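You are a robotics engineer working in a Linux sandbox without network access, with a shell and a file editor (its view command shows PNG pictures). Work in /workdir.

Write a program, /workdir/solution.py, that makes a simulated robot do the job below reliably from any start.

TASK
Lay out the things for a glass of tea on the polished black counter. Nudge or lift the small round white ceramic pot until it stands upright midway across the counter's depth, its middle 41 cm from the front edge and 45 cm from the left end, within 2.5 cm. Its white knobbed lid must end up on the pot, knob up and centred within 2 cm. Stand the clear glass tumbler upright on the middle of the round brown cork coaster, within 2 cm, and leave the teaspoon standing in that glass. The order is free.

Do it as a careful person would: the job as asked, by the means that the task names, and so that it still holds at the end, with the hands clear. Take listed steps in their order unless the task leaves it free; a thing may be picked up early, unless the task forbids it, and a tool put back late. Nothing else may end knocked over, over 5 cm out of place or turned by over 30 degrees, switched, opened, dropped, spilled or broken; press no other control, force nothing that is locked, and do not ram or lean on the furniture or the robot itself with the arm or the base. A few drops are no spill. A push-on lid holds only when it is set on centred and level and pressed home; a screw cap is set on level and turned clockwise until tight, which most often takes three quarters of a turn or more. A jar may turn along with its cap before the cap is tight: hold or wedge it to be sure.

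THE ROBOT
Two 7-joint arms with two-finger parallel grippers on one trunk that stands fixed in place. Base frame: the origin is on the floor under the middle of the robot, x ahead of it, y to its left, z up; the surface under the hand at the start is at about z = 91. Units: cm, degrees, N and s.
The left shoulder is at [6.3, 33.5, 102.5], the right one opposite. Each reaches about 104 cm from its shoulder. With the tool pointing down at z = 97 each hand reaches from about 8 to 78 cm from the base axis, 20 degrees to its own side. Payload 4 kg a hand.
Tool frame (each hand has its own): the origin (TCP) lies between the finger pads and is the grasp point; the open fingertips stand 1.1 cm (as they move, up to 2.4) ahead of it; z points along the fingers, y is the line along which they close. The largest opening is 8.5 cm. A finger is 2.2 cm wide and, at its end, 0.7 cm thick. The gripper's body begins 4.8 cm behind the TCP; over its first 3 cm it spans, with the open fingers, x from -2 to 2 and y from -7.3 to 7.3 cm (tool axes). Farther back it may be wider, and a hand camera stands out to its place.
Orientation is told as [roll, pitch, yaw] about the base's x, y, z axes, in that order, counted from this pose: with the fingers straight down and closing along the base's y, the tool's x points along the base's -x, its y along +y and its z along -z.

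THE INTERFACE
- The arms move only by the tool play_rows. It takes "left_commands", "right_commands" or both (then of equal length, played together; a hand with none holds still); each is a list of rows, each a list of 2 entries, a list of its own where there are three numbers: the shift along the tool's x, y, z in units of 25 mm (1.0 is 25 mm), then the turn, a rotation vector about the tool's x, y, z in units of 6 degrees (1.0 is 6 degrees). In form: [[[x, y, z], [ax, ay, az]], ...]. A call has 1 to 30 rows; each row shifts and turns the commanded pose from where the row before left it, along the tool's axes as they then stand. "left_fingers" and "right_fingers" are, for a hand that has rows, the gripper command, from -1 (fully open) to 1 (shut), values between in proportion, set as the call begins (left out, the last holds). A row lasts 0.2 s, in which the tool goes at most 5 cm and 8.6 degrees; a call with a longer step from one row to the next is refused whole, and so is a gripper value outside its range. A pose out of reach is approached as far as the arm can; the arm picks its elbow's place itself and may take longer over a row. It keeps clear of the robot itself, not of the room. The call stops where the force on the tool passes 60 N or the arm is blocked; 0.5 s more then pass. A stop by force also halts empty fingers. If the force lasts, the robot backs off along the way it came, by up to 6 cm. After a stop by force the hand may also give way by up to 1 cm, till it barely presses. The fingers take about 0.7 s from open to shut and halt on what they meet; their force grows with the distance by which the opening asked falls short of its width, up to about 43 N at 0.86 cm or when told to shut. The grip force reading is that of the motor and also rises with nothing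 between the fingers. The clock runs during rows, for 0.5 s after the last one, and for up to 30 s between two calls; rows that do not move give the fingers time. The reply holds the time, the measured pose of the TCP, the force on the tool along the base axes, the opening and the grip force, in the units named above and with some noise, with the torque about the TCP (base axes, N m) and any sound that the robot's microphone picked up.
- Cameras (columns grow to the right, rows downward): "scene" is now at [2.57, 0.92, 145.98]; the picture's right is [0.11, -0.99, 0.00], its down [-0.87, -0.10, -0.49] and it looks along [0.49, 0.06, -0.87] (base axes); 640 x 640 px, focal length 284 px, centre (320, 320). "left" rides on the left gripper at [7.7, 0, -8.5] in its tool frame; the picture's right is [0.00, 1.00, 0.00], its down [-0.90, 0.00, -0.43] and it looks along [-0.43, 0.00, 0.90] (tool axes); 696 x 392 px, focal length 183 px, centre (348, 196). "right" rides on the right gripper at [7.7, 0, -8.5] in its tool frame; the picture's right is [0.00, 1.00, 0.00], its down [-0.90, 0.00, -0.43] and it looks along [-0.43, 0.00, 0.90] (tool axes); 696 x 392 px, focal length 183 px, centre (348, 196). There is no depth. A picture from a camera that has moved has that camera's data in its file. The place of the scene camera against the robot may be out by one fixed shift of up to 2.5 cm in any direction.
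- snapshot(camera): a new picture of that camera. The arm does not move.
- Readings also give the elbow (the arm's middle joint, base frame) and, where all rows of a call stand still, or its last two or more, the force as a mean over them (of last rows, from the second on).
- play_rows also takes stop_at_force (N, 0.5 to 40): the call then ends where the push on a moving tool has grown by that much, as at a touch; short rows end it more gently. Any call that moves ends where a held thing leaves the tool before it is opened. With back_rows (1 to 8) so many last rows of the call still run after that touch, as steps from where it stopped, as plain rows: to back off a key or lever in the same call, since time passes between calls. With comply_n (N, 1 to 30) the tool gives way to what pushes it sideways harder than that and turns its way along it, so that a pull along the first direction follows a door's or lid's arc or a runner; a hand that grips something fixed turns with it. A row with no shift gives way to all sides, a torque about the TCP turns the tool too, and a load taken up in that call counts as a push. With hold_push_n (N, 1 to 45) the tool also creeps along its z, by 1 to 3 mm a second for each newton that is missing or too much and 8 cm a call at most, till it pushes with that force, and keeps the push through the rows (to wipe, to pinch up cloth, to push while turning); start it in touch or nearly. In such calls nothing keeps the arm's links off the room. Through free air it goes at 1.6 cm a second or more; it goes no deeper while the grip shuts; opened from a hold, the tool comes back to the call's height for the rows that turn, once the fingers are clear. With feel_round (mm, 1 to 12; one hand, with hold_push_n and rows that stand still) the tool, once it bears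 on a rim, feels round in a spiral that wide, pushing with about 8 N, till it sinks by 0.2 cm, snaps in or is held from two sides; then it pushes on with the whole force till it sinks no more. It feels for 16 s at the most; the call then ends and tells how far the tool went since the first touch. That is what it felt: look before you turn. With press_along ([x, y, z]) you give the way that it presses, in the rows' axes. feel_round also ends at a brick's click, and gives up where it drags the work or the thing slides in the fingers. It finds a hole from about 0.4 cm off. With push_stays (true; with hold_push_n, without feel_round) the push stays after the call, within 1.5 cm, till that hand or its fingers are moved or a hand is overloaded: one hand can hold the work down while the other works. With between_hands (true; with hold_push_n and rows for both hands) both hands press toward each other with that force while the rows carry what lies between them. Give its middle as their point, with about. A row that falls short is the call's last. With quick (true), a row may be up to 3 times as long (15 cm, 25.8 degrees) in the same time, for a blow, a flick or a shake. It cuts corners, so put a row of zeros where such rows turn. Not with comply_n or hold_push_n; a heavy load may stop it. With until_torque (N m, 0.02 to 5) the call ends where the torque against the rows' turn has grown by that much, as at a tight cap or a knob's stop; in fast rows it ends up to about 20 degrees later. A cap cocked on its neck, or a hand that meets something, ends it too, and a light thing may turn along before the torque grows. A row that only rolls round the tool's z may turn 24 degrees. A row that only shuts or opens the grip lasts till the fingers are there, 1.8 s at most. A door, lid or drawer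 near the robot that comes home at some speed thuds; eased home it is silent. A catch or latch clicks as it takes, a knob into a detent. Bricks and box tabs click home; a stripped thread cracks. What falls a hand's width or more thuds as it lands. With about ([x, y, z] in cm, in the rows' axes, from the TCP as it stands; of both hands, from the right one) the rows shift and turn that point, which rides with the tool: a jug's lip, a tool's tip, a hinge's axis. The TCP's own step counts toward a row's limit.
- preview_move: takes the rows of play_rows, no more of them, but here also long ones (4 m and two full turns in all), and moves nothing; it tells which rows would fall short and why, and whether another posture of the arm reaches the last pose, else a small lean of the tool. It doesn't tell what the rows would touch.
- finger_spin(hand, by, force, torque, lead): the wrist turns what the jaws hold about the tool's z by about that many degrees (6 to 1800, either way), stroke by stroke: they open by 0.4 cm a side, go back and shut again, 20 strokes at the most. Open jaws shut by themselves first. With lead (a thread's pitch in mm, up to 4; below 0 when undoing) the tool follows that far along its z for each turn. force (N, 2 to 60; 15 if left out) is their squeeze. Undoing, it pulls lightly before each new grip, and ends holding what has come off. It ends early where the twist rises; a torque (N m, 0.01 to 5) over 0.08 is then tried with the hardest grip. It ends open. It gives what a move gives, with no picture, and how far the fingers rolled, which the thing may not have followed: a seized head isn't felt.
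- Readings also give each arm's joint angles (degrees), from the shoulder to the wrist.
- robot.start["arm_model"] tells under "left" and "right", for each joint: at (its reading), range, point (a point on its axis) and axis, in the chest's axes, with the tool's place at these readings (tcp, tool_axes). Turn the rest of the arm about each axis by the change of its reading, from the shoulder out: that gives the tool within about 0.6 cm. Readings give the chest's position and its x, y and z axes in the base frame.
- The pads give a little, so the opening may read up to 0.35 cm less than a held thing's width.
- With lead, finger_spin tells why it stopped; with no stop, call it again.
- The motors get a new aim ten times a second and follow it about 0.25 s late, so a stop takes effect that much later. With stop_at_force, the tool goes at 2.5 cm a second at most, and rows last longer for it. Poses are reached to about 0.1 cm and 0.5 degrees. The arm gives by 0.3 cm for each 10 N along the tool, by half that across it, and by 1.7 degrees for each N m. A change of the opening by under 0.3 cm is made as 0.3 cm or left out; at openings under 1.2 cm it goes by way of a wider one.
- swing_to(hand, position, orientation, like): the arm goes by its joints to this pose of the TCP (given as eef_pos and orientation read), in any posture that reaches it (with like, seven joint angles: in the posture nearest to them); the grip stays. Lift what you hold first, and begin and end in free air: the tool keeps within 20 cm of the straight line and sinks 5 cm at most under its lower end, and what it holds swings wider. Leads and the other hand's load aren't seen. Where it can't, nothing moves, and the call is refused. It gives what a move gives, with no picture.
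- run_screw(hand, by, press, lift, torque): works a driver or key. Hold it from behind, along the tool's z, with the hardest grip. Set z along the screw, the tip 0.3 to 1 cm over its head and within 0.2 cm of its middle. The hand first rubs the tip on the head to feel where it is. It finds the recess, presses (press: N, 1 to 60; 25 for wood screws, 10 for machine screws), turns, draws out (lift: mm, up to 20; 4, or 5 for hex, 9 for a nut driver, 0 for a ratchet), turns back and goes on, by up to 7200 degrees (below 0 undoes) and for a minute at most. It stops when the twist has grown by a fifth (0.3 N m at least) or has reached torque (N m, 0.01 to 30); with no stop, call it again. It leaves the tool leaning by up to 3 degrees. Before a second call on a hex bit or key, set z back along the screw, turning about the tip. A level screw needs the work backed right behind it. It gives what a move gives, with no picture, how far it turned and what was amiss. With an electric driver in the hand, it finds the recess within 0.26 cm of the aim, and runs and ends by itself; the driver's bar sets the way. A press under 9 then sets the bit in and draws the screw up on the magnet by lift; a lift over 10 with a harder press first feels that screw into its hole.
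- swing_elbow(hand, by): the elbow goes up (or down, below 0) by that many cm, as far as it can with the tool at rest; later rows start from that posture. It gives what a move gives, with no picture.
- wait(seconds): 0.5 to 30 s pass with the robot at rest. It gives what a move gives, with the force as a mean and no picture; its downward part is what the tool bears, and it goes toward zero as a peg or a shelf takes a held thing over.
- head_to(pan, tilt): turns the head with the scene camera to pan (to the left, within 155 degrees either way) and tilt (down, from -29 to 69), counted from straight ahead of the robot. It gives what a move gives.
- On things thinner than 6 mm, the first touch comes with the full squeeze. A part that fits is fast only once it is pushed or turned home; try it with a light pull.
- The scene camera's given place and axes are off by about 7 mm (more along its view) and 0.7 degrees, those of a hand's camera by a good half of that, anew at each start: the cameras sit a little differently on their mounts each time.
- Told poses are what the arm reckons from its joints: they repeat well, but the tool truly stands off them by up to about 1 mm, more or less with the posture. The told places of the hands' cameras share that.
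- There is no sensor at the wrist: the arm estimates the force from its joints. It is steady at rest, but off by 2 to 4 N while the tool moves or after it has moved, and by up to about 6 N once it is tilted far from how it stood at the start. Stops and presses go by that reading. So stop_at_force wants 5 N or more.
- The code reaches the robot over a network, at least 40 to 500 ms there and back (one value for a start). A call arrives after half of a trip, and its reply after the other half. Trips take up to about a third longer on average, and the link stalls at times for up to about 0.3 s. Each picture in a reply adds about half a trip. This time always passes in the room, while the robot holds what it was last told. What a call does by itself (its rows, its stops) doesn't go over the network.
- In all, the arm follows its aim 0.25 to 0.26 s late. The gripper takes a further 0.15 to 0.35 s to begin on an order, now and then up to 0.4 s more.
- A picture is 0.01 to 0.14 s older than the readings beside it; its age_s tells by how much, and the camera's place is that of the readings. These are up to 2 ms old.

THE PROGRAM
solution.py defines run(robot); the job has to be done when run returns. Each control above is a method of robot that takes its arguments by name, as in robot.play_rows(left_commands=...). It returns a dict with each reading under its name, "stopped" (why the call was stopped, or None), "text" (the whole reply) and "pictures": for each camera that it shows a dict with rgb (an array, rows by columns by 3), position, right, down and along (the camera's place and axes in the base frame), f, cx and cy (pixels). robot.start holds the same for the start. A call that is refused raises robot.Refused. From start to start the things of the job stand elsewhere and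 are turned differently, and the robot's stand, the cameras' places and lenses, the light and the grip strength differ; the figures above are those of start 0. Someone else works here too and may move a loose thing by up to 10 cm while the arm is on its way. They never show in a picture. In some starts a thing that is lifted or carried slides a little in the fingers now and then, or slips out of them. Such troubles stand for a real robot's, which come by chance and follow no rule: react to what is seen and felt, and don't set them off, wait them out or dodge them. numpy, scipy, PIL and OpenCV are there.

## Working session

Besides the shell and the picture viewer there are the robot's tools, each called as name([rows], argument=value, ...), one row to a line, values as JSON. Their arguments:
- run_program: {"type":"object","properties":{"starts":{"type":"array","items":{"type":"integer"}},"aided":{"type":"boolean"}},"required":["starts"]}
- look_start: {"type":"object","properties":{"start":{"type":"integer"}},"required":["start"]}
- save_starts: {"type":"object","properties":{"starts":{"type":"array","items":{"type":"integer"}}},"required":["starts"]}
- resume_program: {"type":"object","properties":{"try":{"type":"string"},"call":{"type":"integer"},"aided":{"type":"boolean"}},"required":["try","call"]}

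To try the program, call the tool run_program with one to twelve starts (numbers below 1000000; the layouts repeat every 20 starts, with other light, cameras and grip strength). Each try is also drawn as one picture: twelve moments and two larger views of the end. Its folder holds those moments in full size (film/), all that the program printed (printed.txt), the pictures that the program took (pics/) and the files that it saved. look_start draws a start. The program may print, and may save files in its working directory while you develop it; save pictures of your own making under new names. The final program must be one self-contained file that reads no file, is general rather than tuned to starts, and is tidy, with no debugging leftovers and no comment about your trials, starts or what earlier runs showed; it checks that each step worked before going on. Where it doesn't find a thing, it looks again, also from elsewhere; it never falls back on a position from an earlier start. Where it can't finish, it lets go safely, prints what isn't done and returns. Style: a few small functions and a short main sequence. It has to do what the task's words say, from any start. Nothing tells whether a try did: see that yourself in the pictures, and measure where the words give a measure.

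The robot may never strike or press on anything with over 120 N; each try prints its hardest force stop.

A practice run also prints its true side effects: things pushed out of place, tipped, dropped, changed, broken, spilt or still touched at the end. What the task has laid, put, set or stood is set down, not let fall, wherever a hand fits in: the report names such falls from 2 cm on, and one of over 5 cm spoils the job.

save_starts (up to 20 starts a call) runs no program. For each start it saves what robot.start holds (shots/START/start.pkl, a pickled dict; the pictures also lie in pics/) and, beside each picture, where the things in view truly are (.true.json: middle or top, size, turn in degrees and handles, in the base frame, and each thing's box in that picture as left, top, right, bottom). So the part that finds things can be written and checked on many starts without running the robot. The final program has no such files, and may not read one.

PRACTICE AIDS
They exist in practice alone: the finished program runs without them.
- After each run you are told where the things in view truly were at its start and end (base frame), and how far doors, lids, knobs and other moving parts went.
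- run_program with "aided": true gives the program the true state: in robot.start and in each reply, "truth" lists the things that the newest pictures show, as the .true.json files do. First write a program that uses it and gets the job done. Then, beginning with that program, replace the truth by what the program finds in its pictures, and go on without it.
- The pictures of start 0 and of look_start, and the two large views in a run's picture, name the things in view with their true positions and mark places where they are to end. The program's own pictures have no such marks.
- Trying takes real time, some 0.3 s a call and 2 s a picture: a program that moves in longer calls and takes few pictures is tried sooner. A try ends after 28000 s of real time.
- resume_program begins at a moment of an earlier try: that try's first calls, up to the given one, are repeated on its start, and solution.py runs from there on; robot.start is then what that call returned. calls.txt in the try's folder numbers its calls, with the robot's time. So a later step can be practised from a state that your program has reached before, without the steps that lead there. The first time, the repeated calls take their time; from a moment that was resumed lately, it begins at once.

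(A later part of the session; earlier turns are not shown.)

```bash
cd /workdir; sed -n 1,380p solution.py
```

```text
"""Lay out the things for a glass of tea: glass on coaster, pot on its spot, lid on pot, spoon in glass.

A pose is [x, y, z, heading, lean] in cm and degrees. For a hand, heading is the direction of its
camera's side, and lean tips the fingers that way. For a thing, the point is the middle of its
underside, and heading and lean are those of its long axis (toward the spoon's bowl or a fallen pot's foot).
"""
import itertools
from collections import namedtuple

import cv2
import numpy as np
from scipy import ndimage
from scipy.optimize import least_squares
from scipy.spatial.transform import Rotation

TOP = 91.0                                       # height of the counter
SPOT = (41.0, 45.0)                              # the pot's place, from the front edge and the left end
AREA = np.array([(15.0, -65.0), (105.0, 70.0)])  # the part of the room that is mapped
STOPS = np.array([(42, 30, 118, -90, 0), (47, 14, 117, -115, 0), (56, 22, 116, -15, 30), (41, 10, 118, 0, 15),
                  (39, 30, 118, 0, 0)])          # from where the left hand looks; the right mirrors it
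UPPER_ARM, FOREARM, FLANGE = 42.1, 31.4, 31.0    # shoulder to elbow to wrist to TCP
UP = np.array([0, 0, 1.0, 0, 0])
DOWNWARD = np.diag([-1.0, 1.0, -1.0])
GREY, BROWN, BLUE = (0.3, 0.5, 0.2), (1, 0, -1), (0, 0, 1)
STILL = [[0, 0, 0], [0, 0, 0]]                   # a row that does not move
WIDE = 8.52                                      # the fingers' largest opening
ROUNDS = 20                                      # how often the work is taken up anew before giving up
RANDOM = np.random.default_rng(0)


class Trouble(Exception):
    """Something is not as expected, so the counter has to be looked over again."""


def axes(poses):
    """The axes (as columns) of one pose or of an array of poses."""
    turns = Rotation.from_euler("yz", poses[..., [4, 3]].reshape(-1, 2) + [0, 180], degrees=True)
    return (turns.as_matrix() @ DOWNWARD).reshape(poses.shape[:-1] + (3, 3))


def unwrap(angle, near):
    return (angle - near + 180) % 360 - 180 + near


def apart(a, b):
    return np.linalg.norm(a[..., :2] - b[..., :2], axis=-1)


def ahead(poses, distance):
    """The poses shifted level along their heading."""
    heading = np.radians(poses[..., 3:4])
    return poses + distance * (np.cos(heading) * np.eye(5)[0] + np.sin(heading) * np.eye(5)[1])


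def backed(poses, distance):
    """The poses drawn back along the fingers."""
    return poses - distance * axes(poses)[..., 2] @ np.eye(3, 5)


def turned(pose, headings=range(0, 360, 15)):
    return np.array([np.r_[pose[:3], heading, pose[4]] for heading in headings])


# ------------------------------------------------------------------ the things

def ring(radius, height, sign=1):
    """An outline has rows of (place as x + iy, direction toward the brighter side, height)."""
    spoke = np.exp(2j * np.pi * np.arange(60) / 60)
    return np.column_stack([radius * spoke, -sign * spoke, np.full(60, height)])


def spoon_outline(heights):
    """The spoon's outline, given the heights of its handle, neck and tip."""
    along = np.linspace(-7, 1.8, 14)
    half_width = np.interp(along, [-7, -5.5, -3, 0, 1.8], [0.45, 0.58, 0.44, 0.25, 0.22])
    angle = np.linspace(-2.6, 2.6, 20)
    place = np.r_[along + 1j * half_width, along - 1j * half_width, 4.95 + 2.5 * np.cos(angle) + 1.6j * np.sin(angle)]
    normal = np.r_[np.full(28, 1j), 1.6 * np.cos(angle) + 2.5j * np.sin(angle)]
    height = np.interp(place.real, [-5.5, 2, 7.4], heights)
    return np.column_stack([place, normal / abs(normal), np.round(height / 0.3) * 0.3])


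def fallen_outline(rim):
    """The edges of the pot's rim that still show when it lies on its side, leaning by 60 degrees."""
    place, normal, _ = rim[rim[:, 1].real > -0.3].T
    normal, height = normal + normal.real, np.round(6.5 + 1.74 * place.real) / 2
    return np.column_stack([place - place.real / 2 - 5.6, normal / abs(normal), height])


# tone: the mix of colours that shows the outline; power: 2 for edges of either sign;
# near, far: the least score that counts, in one close view and in the views from all round
Look = namedtuple("Look", "outline tone power near far lean", defaults=[0])
OPEN_POT = Look(np.vstack([ring(3.9, 6.5), ring(3.45, 6.5, -1)]), GREY, 1, 0.22, 0.44)
COVERED_POT = Look(ring(3.95, 6.8), GREY, 1, 0.45, 0.92)
FALLEN_POT = Look(fallen_outline(OPEN_POT.outline), GREY, 1, 0.3, 0.75, lean=60)
LOOKS = {
    "coaster": [Look(ring(5.05, 0.6), BROWN, 1, 0.38, 0.8)],
    "pot": [OPEN_POT, COVERED_POT],
    "lid": [Look(ring(3.95, 1.0), GREY, 1, 0.45, 0.92)],
    "glass": [Look(ring(3.9, 9.2), GREY, 2, 0.2, 0.4)],
    "spoon": [Look(spoon_outline([0.2, 1.4, 0.8]), GREY, 2, 0.27, 0.7),
              Look(spoon_outline([1.5, 0.5, 0.3]), GREY, 2, 0.31, 0.7)],   # upside down
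}
POT_MOUTH = Look(ring(3.45, 6.5, -1), GREY, 1, 0.12, 0.24)
CORNER = Look(np.array([(n, 1j, 0) for n in range(50)] + [(-2j * n, 1, 0) for n in range(50)]), GREY, 2, 0.25, 0.5)
HEIGHTS = {"coaster": 0.6, "pot": 6.5, "lid": 3.6, "glass": 9.2, "spoon": 1.5}

# pinch: the point held, in the thing's axes; lead: how far it lies ahead of the TCP; opening: the fingers' gap before;
# widths: its range while they hold; cost: how much the grip is shunned; turn, lean: the hand's against the thing's
Grip = namedtuple("Grip", "pinch lead opening widths cost turn lean")
UPRIGHT = list(itertools.product([0], [0, 10, 20, 30]))
RIGHTING = list(itertools.product([180, 0], [-30, -45, -60]))
LENGTHWISE = list(itertools.product([180, 0], [25, 15, 0, -15]))
GRIPS = {
    "glass": [Grip((0, 0, -9.1), -0.9, WIDE, (7.2, 8.5), 0, *way) for way in UPRIGHT],
    "pot": [Grip((0, 0, -6.2), 0.5, WIDE, (7.1, 8.5), 0, *way) for way in UPRIGHT]
         + [Grip((0, 0, -6.2), 0.5, WIDE, (7.1, 8.5), 20, *way) for way in RIGHTING],     # if it has fallen
    "lid": [Grip((0, 0, -2.9), 1.75, 4.0, (1.3, 2.6), 0, *way) for way in UPRIGHT],
    "spoon": [Grip((-3.2, 0, -0.6), 1.8, 3.0, (0.2, 1.5), 0, *way) for way in LENGTHWISE]    # by the handle
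           + [Grip((4.9, 0, -0.6), 1.8, 4.8, (0.2, 3.9), 20, *way) for way in LENGTHWISE],   # by the bowl, if hemmed in
}

# What each thing goes onto, and how far above that one's underside it then rests.
SUPPORTS = {"glass": ("coaster", 0.6), "pot": ("spot", 0.0), "lid": ("pot", 5.8), "spoon": ("glass", 6.65)}


# ------------------------------------------------------------------ seeing

class View:
    """A hand camera's picture; mount is the shift and turn by which the camera sits off its told pose."""

    def __init__(self, picture, mount):
        told = np.column_stack([picture[k] for k in ("right", "down", "along")])
        self.position = picture["position"] + told @ mount[:3]
        self.axes = told @ Rotation.from_rotvec(np.radians(mount[3:])).as_matrix()
        self.rgb, self.f = picture["rgb"], picture["f"]
        self.centre = np.array([picture["cx"], picture["cy"]]) - 0.5

    def pixels(self, points):
        local = (points - self.position) @ self.axes
        return self.centre + self.f * local[..., :2] / np.maximum(local[..., 2:], 1e-3)

    def on_counter(self, pixels):
        rays = np.column_stack([(pixels - self.centre) / self.f, np.ones(len(pixels))]) @ self.axes.T
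        return self.position[:2] + rays[:, :2] * (TOP - self.position[2]) / rays[:, 2:]

    def sample(self, points, tone):
        """The brightness at a grid of points, and which of them are in the picture."""
        image = np.sqrt(np.maximum(self.rgb @ np.float32(tone), 0) + 5)
        pixels = self.pixels(points).astype("f")
        seen = ((pixels > 2) & (pixels < np.array(image.shape[::-1]) - 3)).all(-1)
        return cv2.remap(image, pixels, None, cv2.INTER_CUBIC, borderMode=cv2.BORDER_REPLICATE), seen

    def grain(self, points):
        """The stone's fine pattern, evened out in contrast, and where it is free of glare."""
        image, seen = self.sample(points, GREY)
        fine = blur(image, 0.8) - blur(image, 4)
        return fine / np.sqrt(blur(fine * fine, 3) + 5e-4), seen & (image < 12)

    def edges(self, points, step, look):
        """Edge directions as complex numbers that are short where the edge is faint."""
        image, seen = self.sample(points, look.tone)
        image = blur(image, 0.7)
        slope = cv2.Scharr(image, -1, 0, 1) + 1j * cv2.Scharr(image, -1, 1, 0)
        energy = abs(slope) ** 2
        edge = (seen * slope / np.sqrt(energy + blur(energy, 0.8 / step) + 0.3)) ** look.power
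        return blur(edge.real, 0.9) + 1j * blur(edge.imag, 0.9), seen


def blur(image, sigma):
    return cv2.GaussianBlur(image, (0, 0), sigma)


def grid(box, z, step):
    x, y = np.meshgrid(*(np.arange(low, high, step) for low, high in box.T), indexing="ij")
    return np.stack([x, y, np.full_like(x, z)], -1)


def around(pose, distance):
    return pose[:2] + [[-distance], [distance]]


def summit(scores):
    """Row and column of the highest score, to a fraction of a cell."""
    row, column = np.unravel_index(scores.argmax(), scores.shape)
    peak = np.pad(scores, 1, mode="reflect")[row:row + 3, column:column + 3]
    return np.array([row, column]) + [(a - c) / (2 * (a - 2 * b + c) - 1e-9) for a, b, c in (peak[:, 1], peak[1])]


def matches(first, second, step, reach, half=14):
    """The pixels at which two views show the same patches of stone."""
    points = grid(AREA, TOP, step)
    (a, a_usable), (b, b_usable) = first.grain(points), second.grain(points)
    pairs = []
    for row, column in itertools.product(*(range(half + reach, n - half - reach, half) for n in a.shape)):
        patch, window = (np.s_[row - n:row + n + 1, column - n:column + n + 1] for n in (half, half + reach))
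        if a_usable[patch].all() and b_usable[patch].all():
            scores = cv2.matchTemplate(b[window], a[patch], cv2.TM_CCOEFF_NORMED)
            if scores.max() > 0.5:
                pairs.append((points[row, column], points[row, column] + np.r_[(summit(scores) - reach) * step, 0]))
    pairs = np.reshape(pairs, (-1, 2, 3))
    return first.pixels(pairs[:, 0]), second.pixels(pairs[:, 1])


def calibrate(pictures):
    """The camera mount that makes its pictures of the counter agree."""
    def mismatch(mount):
        gaps = [View(p, mount).on_counter(a) - View(q, mount).on_counter(b) for p, q, a, b in pairs]
        return np.r_[np.concatenate(gaps).ravel(), 0.05 * mount]

    mount = np.zeros(6)
    for step, reach in (0.25, 12), (0.2, 4):
        pairs = [(p, q, *matches(View(p, mount), View(q, mount), step, reach))
                 for p, q in itertools.combinations(pictures, 2)]
        mount = least_squares(mismatch, mount, loss="cauchy", f_scale=0.1).x
    return mount


def search(look, views, box, z, headings=(0,), step=0.16, taken=()):
    """An outline's best pose within a box, off the places taken, and its fit (1 and more counts as seen)."""
    pad = int(abs(look.outline[:, 0]).max() / step) + 2
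    layers = {}
    for height in np.unique(look.outline[:, 2]):
        points = grid(box + [[-pad * step], [pad * step]], z + height.real, step)
        edges, seen = zip(*(view.edges(points, step, look) for view in views))
        layers[height] = sum(edges) / np.sqrt(np.maximum(sum(seen), 1), dtype="f")
    free = np.full(points.shape[:2], True)
    for place in taken:
        free &= apart(points, place) > 5
    free, results = free[pad:-pad, pad:-pad], []
    for heading in headings:
        scores, turn = np.zeros(free.shape, "f"), np.exp(1j * np.radians(heading))
        for place, normal, height in look.outline:
            cell = np.round(place * turn / step) + pad * (1 + 1j)
            patch = layers[height][int(cell.real):, int(cell.imag):][:free.shape[0], :free.shape[1]]
            scores += (patch * np.complex64(normal * turn).conjugate() ** look.power).real
        fits = scores * free / (len(look.outline) * (look.far if len(views) > 1 else look.near))
        results.append((np.r_[box[0] + summit(fits) * step, z, heading, look.lean], fits.max()))
    return max(results, key=lambda result: result[1])


def recognise(looks, *where, **options):
    """Search for a thing by each of its looks and keep the best."""
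    return max((search(look, *where, **options) for look in looks), key=lambda result: result[1])


def leaning_spoon(views, glass):
    """The pose of a spoon that leans in the glass, and its fit: three views show its handle as a line over the rim."""
    rim = ahead(turned(glass + HEIGHTS["glass"] * UP, range(0, 360, 2)), -3.3)[:, None]
    along, lines = np.linspace(-3, 4.5, 25)[:, None], []
    points = np.vstack([ahead(rim, -along * np.cos(slope)) + along * np.sin(slope) * UP
                        for slope in np.radians([45, 60, 75])])[..., :3]
    for view in views:
        across = np.cross(points - view.position, np.gradient(points, axis=1))
        across *= 0.9 / np.linalg.norm(across, axis=-1, keepdims=True)
        (middle, seen), (left, _), (right, _) = (view.sample(points + n * across, BLUE) for n in (0, 1, -1))
        bright, dark = middle - np.maximum(left, right), np.minimum(left, right) - middle
        lines.append((seen * np.clip([bright, dark], 0, 1.5)).mean(-1).max(0))
    fits = np.sort(lines, 0)[-3:].mean(0) / 0.9
    return np.r_[glass[:2], glass[2] + SUPPORTS["spoon"][1], 2 * fits.argmax() % 360, 0], fits.max()


def relief(views, candidates):
    """The height of all large things that hide the bare counter within a mask, on a grid of 1 cm."""
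    points = grid(AREA, TOP, 0.25)
    bare = np.zeros((len(views),) + points.shape[:2], "f")
    grains = [view.grain(points) for view in views]
    for (i, (a, a_usable)), (j, (b, b_usable)) in itertools.combinations(enumerate(grains), 2):
        alike = 2 * blur(a * b, 5) / (blur(a * a + b * b, 5) + 0.01)
        bare[[i, j]] = np.maximum(bare[[i, j]], alike * (blur(np.float32(a_usable & b_usable), 5) > 0.9))
    heights, solid = np.zeros(candidates.shape), candidates.copy()
    for height in range(2, 21, 3):
        for view, shown in zip(views, bare):
            scale = (view.position[2] - TOP) / (view.position[2] - TOP - height)
            cells = np.float32(view.position + (points[::4, ::4] - view.position) * scale - points[0, 0]) / 0.25
            solid &= cv2.remap(shown, cells[..., 1], cells[..., 0], cv2.INTER_LINEAR) < 0.55
        solid = ndimage.binary_opening(solid, iterations=2)
        heights[solid] = height + 1 if height < 20 else 30
        solid = ndimage.binary_dilation(solid) & candidates
    return heights


def underside(name, pose):
    """Points round the underside of a thing."""
    places = LOOKS["pot" if name == "spot" else name][0].outline[::4, 0]
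    return pose[:3] + np.column_stack([places.real, places.imag, 0 * places.real]) @ axes(pose).T


class Scene:
    """What is where on the counter, as found in views from all round.

    Each step of leniency lets fainter outlines count as seen and takes 1 cm of padding off the clutter.
    """

    def __init__(self, views, leniency):
        self.least_fit = 1 - 0.1 * leniency
        self.corner, fit = search(CORNER, views, np.array([(15.0, 35), (50, 80)]), TOP, range(-4, 5), 0.25)
        if fit < self.least_fit:
            raise Trouble("the counter's edges were not found")
        self.poses, self.covered = {}, False
        for name in LOOKS:
            self.poses[name] = self.find(name, views)
        points = grid(AREA, TOP, 1.0)
        candidates = self.from_edges(points)[..., 0] > 2
        for name in LOOKS:
            candidates &= ndimage.distance_transform_edt(self.stamp(name) == 0) > 3
        self.clutter = ndimage.minimum_filter(relief(views, candidates), 2 * leniency + 1)
        self.poses["spot"] = self.corner + np.r_[axes(self.corner)[:, :2] @ SPOT, 0, 0]

    def find(self, name, views):
        """Look for a thing all over the counter and on what it belongs on."""
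        box = self.corner[:2] + [(0, -120), (54, 0)]
        headings = range(0, 360, 4) if name == "spoon" else (0,)
        taken = [pose for other, pose in self.poses.items() if other != "coaster" or name != "glass"]
        options = [recognise(LOOKS[name], views, box, TOP, headings, taken=taken)]
        if name == "spoon":
            options.append(leaning_spoon(views, self.poses["glass"]))
        elif name == "pot":
            options.append(search(FALLEN_POT, views, box, TOP + 2.5, range(0, 360, 10), 0.2))
        elif name == "glass" or name == "lid" and self.covered:
            below, rise = self.poses[SUPPORTS[name][0]], SUPPORTS[name][1]
            pose, fit = recognise(LOOKS[name], views, around(below, 2.5), below[2] + rise)
            options.append((pose, 1.25 * fit))
        pose, fit = max(options, key=lambda option: option[1])
        if fit < self.least_fit:
            raise Trouble(f"the {name} was not found")
        if name == "pot" and not pose[4]:
            self.covered = search(POT_MOUTH, views, around(pose, 0.3), TOP)[1] < 1
        return pose

    def confirm(self, name, view):
        """Measure a thing's pose anew from close by; it has to be about where it was."""
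        old, looks = self.poses[name], LOOKS[name]
        if name == "pot":
            looks = [FALLEN_POT if old[4] else COVERED_POT if self.covered else OPEN_POT]
        turns = np.zeros(1) if self.is_round(name) else np.arange(-12, 13)
        new, fit = recognise(looks, [view], around(old, 1.3), old[2], old[3] + turns, 0.1)
        if fit < self.least_fit:
            raise Trouble(f"the {name} is not seen where it should be")
        self.poses[name] = new
        return (new - old) * [1, 1, 0, 0, 0]

    def is_round(self, name):
        return name != "spoon" and not self.poses[name][4]

    def is_done(self, name):
        support, rise = SUPPORTS[name]
        pose, below = self.poses[name], self.poses[support]
        return apart(pose, below) < 1.6 and abs(pose[2] - below[2] - rise) < 0.1

    def is_in_way(self, name, support):
        pose = self.poses[name]
        return pose[2] == TOP and apart(underside(name, pose), self.poses[support]).min() < 5.5

    def turns(self, name):
        """A thing's pose with each heading along which a hand may take it."""
        if name == "glass" and self.is_done("spoon"):
            return turned(self.poses[name], self.poses["spoon"][3] + np.array([0, 180]))
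        return turned(self.poses[name]) if self.is_round(name) else self.poses[name][None]

    def from_edges(self, points):
        """How far points lie behind the counter's front edge and from the wall at its left end."""
        return (points - self.corner[:3]) @ axes(self.corner)[:, :2]

    def stamp(self, name):
        """A height map of one thing."""
        pose, heights = self.poses[name], np.zeros(np.diff(AREA, axis=0)[0].astype(int))
        cells = np.int32(np.round(underside(name, pose)[:, :2] - AREA[0]))
        top = pose[2] - TOP + (7.5 if name == "spoon" and pose[2] > TOP else HEIGHTS[name])
        return cv2.fillConvexPoly(heights, cv2.convexHull(cells[:, ::-1].copy()), top)

    def room(self, without=None):
        """A function that tells how far points are from the counter and from all that stands on it."""
        away = [without] + [name for name in GRIPS if SUPPORTS[name][0] == without and self.is_done(name)]
        heights = np.max([self.clutter] + [self.stamp(name) for name in LOOKS if name not in away], 0)
        field = ndimage.distance_transform_edt(np.arange(45) > heights[..., None] + 0.5)
        return lambda points: ndimage.map_coordinates(
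            field, np.moveaxis(points - np.r_[AREA[0], TOP], -1, 0), order=1, mode="nearest")
```

```bash
cd /workdir; sed -n 380,740p solution.py
```

```text
# ------------------------------------------------------------------ the arms

class Arm:
    """One arm with its gripper and camera."""

    def __init__(self, robot, name):
        self.robot, self.name, self.readings = robot, name, robot.start
        self.side = 1 if name == "left" else -1
        self.shoulder = np.array([6.3, 33.5 * self.side, 102.5])
        self.rest = np.array([38.0, 33, 118, 0, 0] if name == "left" else [32.0, -62, 118, -30, 0])
        self.mount = None

    def read(self, what):
        return np.array(self.readings[f"{self.name}_{what}"])

    def azimuth(self, poses):
        return np.degrees(np.arctan2(poses[..., 1] - self.shoulder[1], poses[..., 0] - self.shoulder[0]))

    def tool_axes(self):
        return Rotation.from_euler("xyz", self.read("orientation"), degrees=True).as_matrix() @ DOWNWARD

    def pose(self):
        position, (x, y, z) = self.read("eef_pos"), self.tool_axes().T
        heading, lean = np.degrees(np.arctan2([y[0], x[2]], [-y[1], -z[2]]))
        return np.r_[position, unwrap(heading, self.azimuth(position) - self.side * self.read("joint angles")[6]), lean]

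    def order(self, control, **options):
        """Give the robot an order; tell why it was stopped, if so."""
        try:
            self.readings = control(**options)
        except self.robot.Refused as refusal:
            raise Trouble(refusal) from None
        return self.readings["stopped"]

    def play(self, rows, **options):
        for first in range(0, len(rows), 30):
            stopped = self.order(self.robot.play_rows, **{self.name + "_commands": rows[first:first + 30]}, **options)
            if stopped:
                return stopped

    def untwist(self):
        """Turn the upper arm back about its own axis, in free air: twisted, it lets the elbow swing far out."""
        turn, tilt, twist, elbow, _, bend, roll = self.read("joint angles").tolist()
        if abs(twist) > 25 and bend > 0:
            position, orientation = self.read("eef_pos").tolist(), self.read("orientation").tolist()
            self.order(self.robot.swing_to, hand=self.name, position=position, orientation=orientation,
                       like=[turn - twist, tilt, 0, elbow, 0, bend, roll])

    def rows(self, poses, step):
        """Rows that lead through the poses in straight lines."""
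        last, frame, rows = self.pose(), self.tool_axes(), []
        for pose in poses:
            count = int(max(np.linalg.norm((pose - last)[:3]) / step, np.linalg.norm((pose - last)[3:]) / 7.5)) + 1
            for point in np.linspace(last, pose, count + 1)[1:]:
                turn = np.degrees(Rotation.from_matrix(frame.T @ axes(point)).as_rotvec())
                turn /= max(1, np.linalg.norm(turn) / 8.5)   # a hand left askew is righted over several rows
                rows.append([(frame.T @ (point - last)[:3] / 2.5).tolist(), (turn / 6).tolist()])
                last, frame = point, frame @ Rotation.from_rotvec(turn, degrees=True).as_matrix()
        return rows

    def go(self, *poses, step=4.0):
        if self.side * (self.read("elbow")[1] - posture(self, self.pose())[1][1]) > 4:
            self.order(self.robot.swing_elbow, hand=self.name, by=10)
        stopped = self.play(self.rows(poses, step))
        if stopped or np.any(abs(self.pose() - poses[-1]) > [1.5, 1.5, 1.5, 5, 5]):
            raise Trouble(stopped or f"the {self.name} hand did not get where it was sent")

    def feel(self, pose):
        """Creep down to a pose until a touch; tell how far above it that came."""
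        self.play(self.rows([pose], 0.3), stop_at_force=6)
        return self.pose()[2] - pose[2]

    def seat(self):
        """Feel round with what is held until it sinks into its seat."""
        self.play([STILL] * 3, hold_push_n=8, feel_round=4, press_along=(-self.tool_axes()[2]).tolist())

    def fingers(self, opening):
        self.play([STILL] * 5, **{self.name + "_fingers": 1 - 2 * opening / WIDE})

    def holds(self, grip):
        return grip.widths[0] < self.read("opening") < grip.widths[1]

    def is_empty(self):
        self.fingers(0)
        return self.read("opening") <= 0.2

    def back_off(self, distance):
        self.go(backed(self.pose(), distance), step=1.5)

    def picture(self):
        return self.robot.snapshot(camera=self.name)["pictures"][self.name]

    def view(self):
        return View(self.picture(), self.mount)


# ------------------------------------------------------------------ planning

def hand_balls(opening):
    """Balls (x, y, z, radius) in the tool's axes that cover the fingers, the cameras and the wrist."""
    pairs = [(0, opening / 2 + 0.4, 1, 0.9), (0, opening / 2 + 1.3, -2, 1.4), (0, opening / 2 + 2.4, -3.4, 1.6),
             (0, 5.3, -6, 2), (7.7, 3, -9.5, 2.5)]
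    return np.array(pairs + [(x, -y, z, r) for x, y, z, r in pairs]
                    + [(0, 0, -9, 4), (0, 0, -15, 4.5), (5, 0, -16, 4), (0, 0, -23, 5), (0, 0, -31, 6.5)])


def loaded_balls(name, pose, hand, grip):
    """The hand's balls and the underside of a thing that it holds."""
    points = (underside(name, pose) - hand[:3]) @ axes(hand)
    return np.vstack([hand_balls(np.mean(grip.widths)), np.c_[points, np.zeros(len(points))]])


def posture(arm, poses):
    """The wrist's distance from the shoulder, the elbow's place, and the wrist's bend and twist, with the elbow up."""
    tool = axes(poses)
    wrist = poses[..., :3] - FLANGE * tool[..., 2] - arm.shoulder
    span, turn = np.linalg.norm(wrist, axis=-1), np.arctan2(wrist[..., 1], wrist[..., 0])
    cosine = (UPPER_ARM**2 + span**2 - FOREARM**2) / (2 * UPPER_ARM * span)
    rise = np.arcsin(wrist[..., 2] / span) + np.arccos(np.minimum(cosine, 1))
    elbow = UPPER_ARM * np.stack([np.cos(rise) * np.cos(turn), np.cos(rise) * np.sin(turn), np.sin(rise)], -1)
    x, y, z = np.einsum("...i,...ij->j...", wrist - elbow, tool)
    return span, arm.shoulder + elbow, np.degrees(np.arctan2(np.hypot(x, y), z)), np.degrees(np.arctan2(y, x))


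def spare(scene, room, arm, poses, balls):
    """What hand poses have to spare before each of their limits, in about cm."""
    span, elbow, bend, twist = posture(arm, poses)
    points, radii = poses[..., None, :3] + balls[:, :3] @ np.swapaxes(axes(poses), -1, -2), balls[:, 3]
    front, wall = np.moveaxis(scene.from_edges(points), -1, 0)
    ground = np.minimum(room(points * [1, 1, 0] + [0, 0, TOP + 3]) + 0.5, (front + 3) / 2)
    return np.stack([
        73 - span, span - 27, (113 - bend) / 4, (150 - abs(twist)) / 8, (72 - abs(poses[..., 4])) / 4,
        (bend - np.maximum(15, abs(twist) / 3)) / 4,                                 # a wrist too straight flips over
        scene.from_edges(elbow)[..., 1] - 11 + 0.055 * np.minimum(twist, 0),        # twisting swings the elbow out
        (wall - radii).min(-1),
        (arm.side * points[..., 1] - radii).min(-1) + (54 if arm.side > 0 else 25),  # the other hand at rest
        (room(points) - radii).min(-1),
        np.where(radii == 0, ground, 3).min(-1)], -1)                                # bare counter under the load


def risk(margins):
    """A cost that grows as margins shrink below 3 cm; 1000 and more where one is used up."""
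    return (np.maximum(3 - margins, 0) ** 2).sum(-1) + 1000 * (margins.min(-1) < 0)


def travel(scene, arm, end, balls, held=None):
    """Move along the best of many random ways: a high one with an empty hand, a low one with a load."""
    start, count = arm.pose(), 600
    via = start + RANDOM.uniform(0.2, 0.8, (count, 1)) * (end - start)
    via += RANDOM.normal(size=(count, 5)) * np.linspace(0, 1, count)[:, None] * [15, 15, 0, 30, 15]
    low = min(start[2], end[2])
    via[:, 2] = low + RANDOM.random(count) ** (3 if held else 1) * (120 - low)
    first, last = (pose + UP * RANDOM.random((count, 1)) * np.maximum(via - pose, 0) for pose in (start, end))
    ways = np.stack(np.broadcast_arrays(start, first, via, last, end), 1)
    poses = np.linspace(ways[:, :-1], ways[:, 1:], 16, axis=2)
    margins = spare(scene, scene.room(held), arm, poses, balls)
    margins -= np.minimum(np.minimum(margins[0, 0, 0], margins[0, -1, -1]) - 0.5, 0)
    lengths = np.linalg.norm(np.diff(ways, axis=1) * [1, 1, 1, 0.15, 0.15], axis=-1)
    effort = 1 + 0.15 * abs(poses[..., 2] - (low if held else 114)) + risk(margins)
    best = (effort.mean(-1) * lengths).sum(-1).argmin()
    if margins[best].min() < 0:
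        raise Trouble(f"the {arm.name} hand has no free way")
    arm.go(*ways[best, 1:], step=2.0 if held else 4.0)


def hand_poses(arm, grip, poses):
    """The poses of a hand that holds a thing at these poses."""
    hands = (poses + [0, 0, 0, grip.turn, grip.lean]) * [1, 1, 1, 1, -1 if grip.turn else 1]
    hands[..., :3] += axes(poses) @ grip.pinch - grip.lead * axes(hands)[..., 2]
    hands[..., 3] = unwrap(hands[..., 3], arm.azimuth(hands))
    return hands


def approach(hands, support):
    """The poses from which a hand sees the support past its load, and from which it lowers that load."""
    if support == "glass":
        return ahead(hands, -12) * [1, 1, 1, 1, 0] + [0, 0, 10, 0, 25], hands + 10 * UP
    return ahead(hands, -8 if support == "pot" else 0) + 3 * UP, hands + 3 * UP


def strain(scene, room, arm, grip, hands):
    """The cost of taking or leaving a thing with the hand at each of these poses, and of backing off from there."""
    margins = spare(scene, room, arm, np.array([hands + UP, backed(hands, 7)]), hand_balls(grip.opening))
    awkward = abs(hands[:, 3] - arm.azimuth(hands)) / 100 + abs(hands[:, 4]) / 50
    return risk(margins).sum(0) + awkward + RANDOM.random(len(hands)) / 2


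Plan = namedtuple("Plan", "cost arm grip source target")


def plan(scene, arms, name, targets, support=None):
    """The easiest way for one hand to take a thing to one of the target poses, or None."""
    room, sources, plans = scene.room(name), scene.turns(name), []
    for arm, grip in itertools.product(arms, GRIPS[name]):
        takes, leaves = (hand_poses(arm, grip, poses) for poses in (sources, targets))
        taking, leaving = (strain(scene, room, arm, grip, hands) for hands in (takes, leaves))
        balls = loaded_balls(name, sources[0], takes[0], grip)
        leaving += sum(risk(spare(scene, room, arm, hands, balls)) for hands in approach(leaves, support))
        cost = taking.min() + leaving.min() + grip.cost
        plans.append(Plan(cost, arm, grip, sources[taking.argmin()], targets[leaving.argmin()]))
    best = min(plans, key=lambda option: option.cost)
    return best if best.cost < 1000 else None


# ------------------------------------------------------------------ doing

def park(scene, arm):
    if np.abs(arm.pose() - arm.rest).max() > 4:
        travel(scene, arm, arm.rest, hand_balls(arm.read("opening")))


def survey(arms, scene, leniency):
    """Look over the counter with both hand cameras, from somewhat different places each time."""
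    stops = STOPS + RANDOM.uniform(-1, 1, STOPS.shape) * [2, 2, 0, 12, 0]
    arms = sorted(arms, key=lambda arm: arm.side * arm.pose()[1])   # a hand that reaches across draws back first
    pictures = {arm: [] for arm in arms}
    for part, arm in itertools.product((stops[:1], stops[1:]), arms):
        for stop in part * [1, arm.side, 1, arm.side, 1] - [0, 4, 0, 0, 0]:
            if scene and not pictures[arm]:
                travel(scene, arm, stop, hand_balls(arm.read("opening")))
                arm.fingers(WIDE)
            else:
                arm.untwist()
                arm.go(stop)
            pictures[arm].append(arm.picture())
    for arm in arms:
        arm.mount = calibrate(pictures[arm])
    return Scene([View(picture, arm.mount) for arm in arms for picture in pictures[arm]], leniency)


def pick(scene, name, move):
    """Come down over a thing in steps, measuring it before each, and grip it."""
    arm, grip, source = move.arm, move.grip, move.source
    arm.fingers(grip.opening)
    travel(scene, arm, hand_poses(arm, grip, source) + 5 * UP, hand_balls(grip.opening))
    for height in 4.5, 3.5:
        shift = scene.confirm(name, arm.view())
        source = source + shift if scene.is_round(name) else scene.poses[name]
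        take = hand_poses(arm, grip, source)
        arm.go(take + height * UP)
    reached = arm.feel(take) < (1.4 if name == "spoon" else 0.75)
    if reached:
        arm.go(arm.pose() + 0.15 * UP if name == "spoon" else take)
        arm.fingers(0)
    if not reached or not arm.holds(grip):
        let_go(arm, grip)
        raise Trouble(f"the {name} was not gripped")
    return arm.pose(), loaded_balls(name, source, take, grip)


def let_go(arm, grip):
    arm.fingers(grip.opening)
    arm.back_off(7)


def place(scene, name, move, support, balls):
    """Carry the held thing over, measure its support once more and lower it until it rests."""
    arm, grip, target = move.arm, move.grip, move.target
    arm.go(arm.pose() + 3 * UP, step=1.0)
    travel(scene, arm, approach(hand_poses(arm, grip, target), support)[0], balls, name)
    if support in LOOKS:
        target = target + scene.confirm(support, arm.view())
    leave = hand_poses(arm, grip, target)
    above = approach(leave, support)[1]
    arm.go(above, step=2.0)
    arm.go(above - UP, step=1.0)
    short = arm.feel(leave - UP) - 1
    if support == "pot" and short > 0.3:
        arm.seat()
    if short > 2.6 or (short < -0.7 and name != "spoon") or not arm.holds(grip):
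        raise Trouble(f"the {name} did not come down as it should")
    scene.poses[name] = target


def give_up_load(scene, name, move, take, balls):
    """After trouble on the way: set the thing down where it was, or else where it is, or rise clear if it is lost."""
    arm, grip = move.arm, move.grip
    try:
        if arm.holds(grip):
            arm.go(arm.pose() + UP * (10.5 if name == "spoon" and arm.pose()[2] < TOP + 18 else 2), step=1.0)
            travel(scene, arm, take + 3 * UP, balls, name)
    finally:
        if arm.is_empty():
            arm.back_off(4)
        else:
            arm.feel(arm.pose() + UP * (take[2] - 1 - arm.pose()[2]))
        let_go(arm, grip)


def carry(scene, arms, name, move, support=None):
    """Take a thing to its target and see that it is there."""
    for arm in arms:
        if arm is not move.arm:
            park(scene, arm)
    take, balls = pick(scene, name, move)
    try:
        place(scene, name, move, support, balls)
    except Trouble:
        give_up_load(scene, name, move, take, balls)
        raise
    let_go(move.arm, move.grip)
    if support != "glass":
        scene.confirm(name, move.arm.view())


def set_aside(scene, arms, name):
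    """Move a thing to a free place from which the hand nearest to its goal can take it."""
    points = grid(np.array([(scene.corner[0] + 10, -20), (scene.corner[0] + 28, 20)]), TOP, 3.0).reshape(-1, 3)
    others = np.vstack([underside(other, scene.poses[other]) for other in [*LOOKS, "spot"] if other != name]
                       + [grid(AREA, TOP, 1.0)[scene.clutter > 0]])
    spots = np.vstack([turned(np.r_[point, 0, 0]) for point in points])
    crowding = np.maximum(13 - apart(spots[:, None], others).min(1), 0) ** 2
    taker = min(arms, key=lambda arm: apart(arm.shoulder, scene.poses[SUPPORTS[name][0]]))
    grip = GRIPS[name][0]
    costs = strain(scene, scene.room(name), taker, grip, hand_poses(taker, grip, spots))
    move = plan(scene, arms, name, spots[(costs + crowding).argsort()[:len(spots) // 10]])
    if not move:
        raise Trouble(f"no hand can take the {name}")
    carry(scene, arms, name, move)


def bring(scene, arms, name):
    """Put a thing where it belongs: clear that place first, and hand the thing over if one arm can't do it."""
    support, rise = SUPPORTS[name]
    for other in GRIPS:
        if other not in (name, support) and scene.is_in_way(other, support):
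            set_aside(scene, arms, other)
    targets = turned(scene.poses[support] + rise * UP)
    if name == "spoon":
        targets = ahead(targets, -1.1) + [0, 0, 2.3, 0, -75]
    move = plan(scene, arms, name, targets, support)
    if not move:
        set_aside(scene, arms, name)
        move = plan(scene, arms, name, targets, support)
    if not move:
        raise Trouble(f"no hand can bring the {name} to its place")
    carry(scene, arms, name, move, support)


def run(robot):
    arms, scene, undone = [Arm(robot, "left"), Arm(robot, "right")], None, list(GRIPS)
    for number in range(ROUNDS + 1):
        try:
            scene = survey(arms, scene, leniency=number // 7)
            undone = [name for name in GRIPS if not scene.is_done(name)]
            if not undone or number == ROUNDS:
                break
            for name in undone:
                bring(scene, arms, name)
        except Trouble as trouble:
            print("Looking again:", trouble)
    print("Not seen in its place: " + ", ".join(undone) if undone else "All is laid out.")
```

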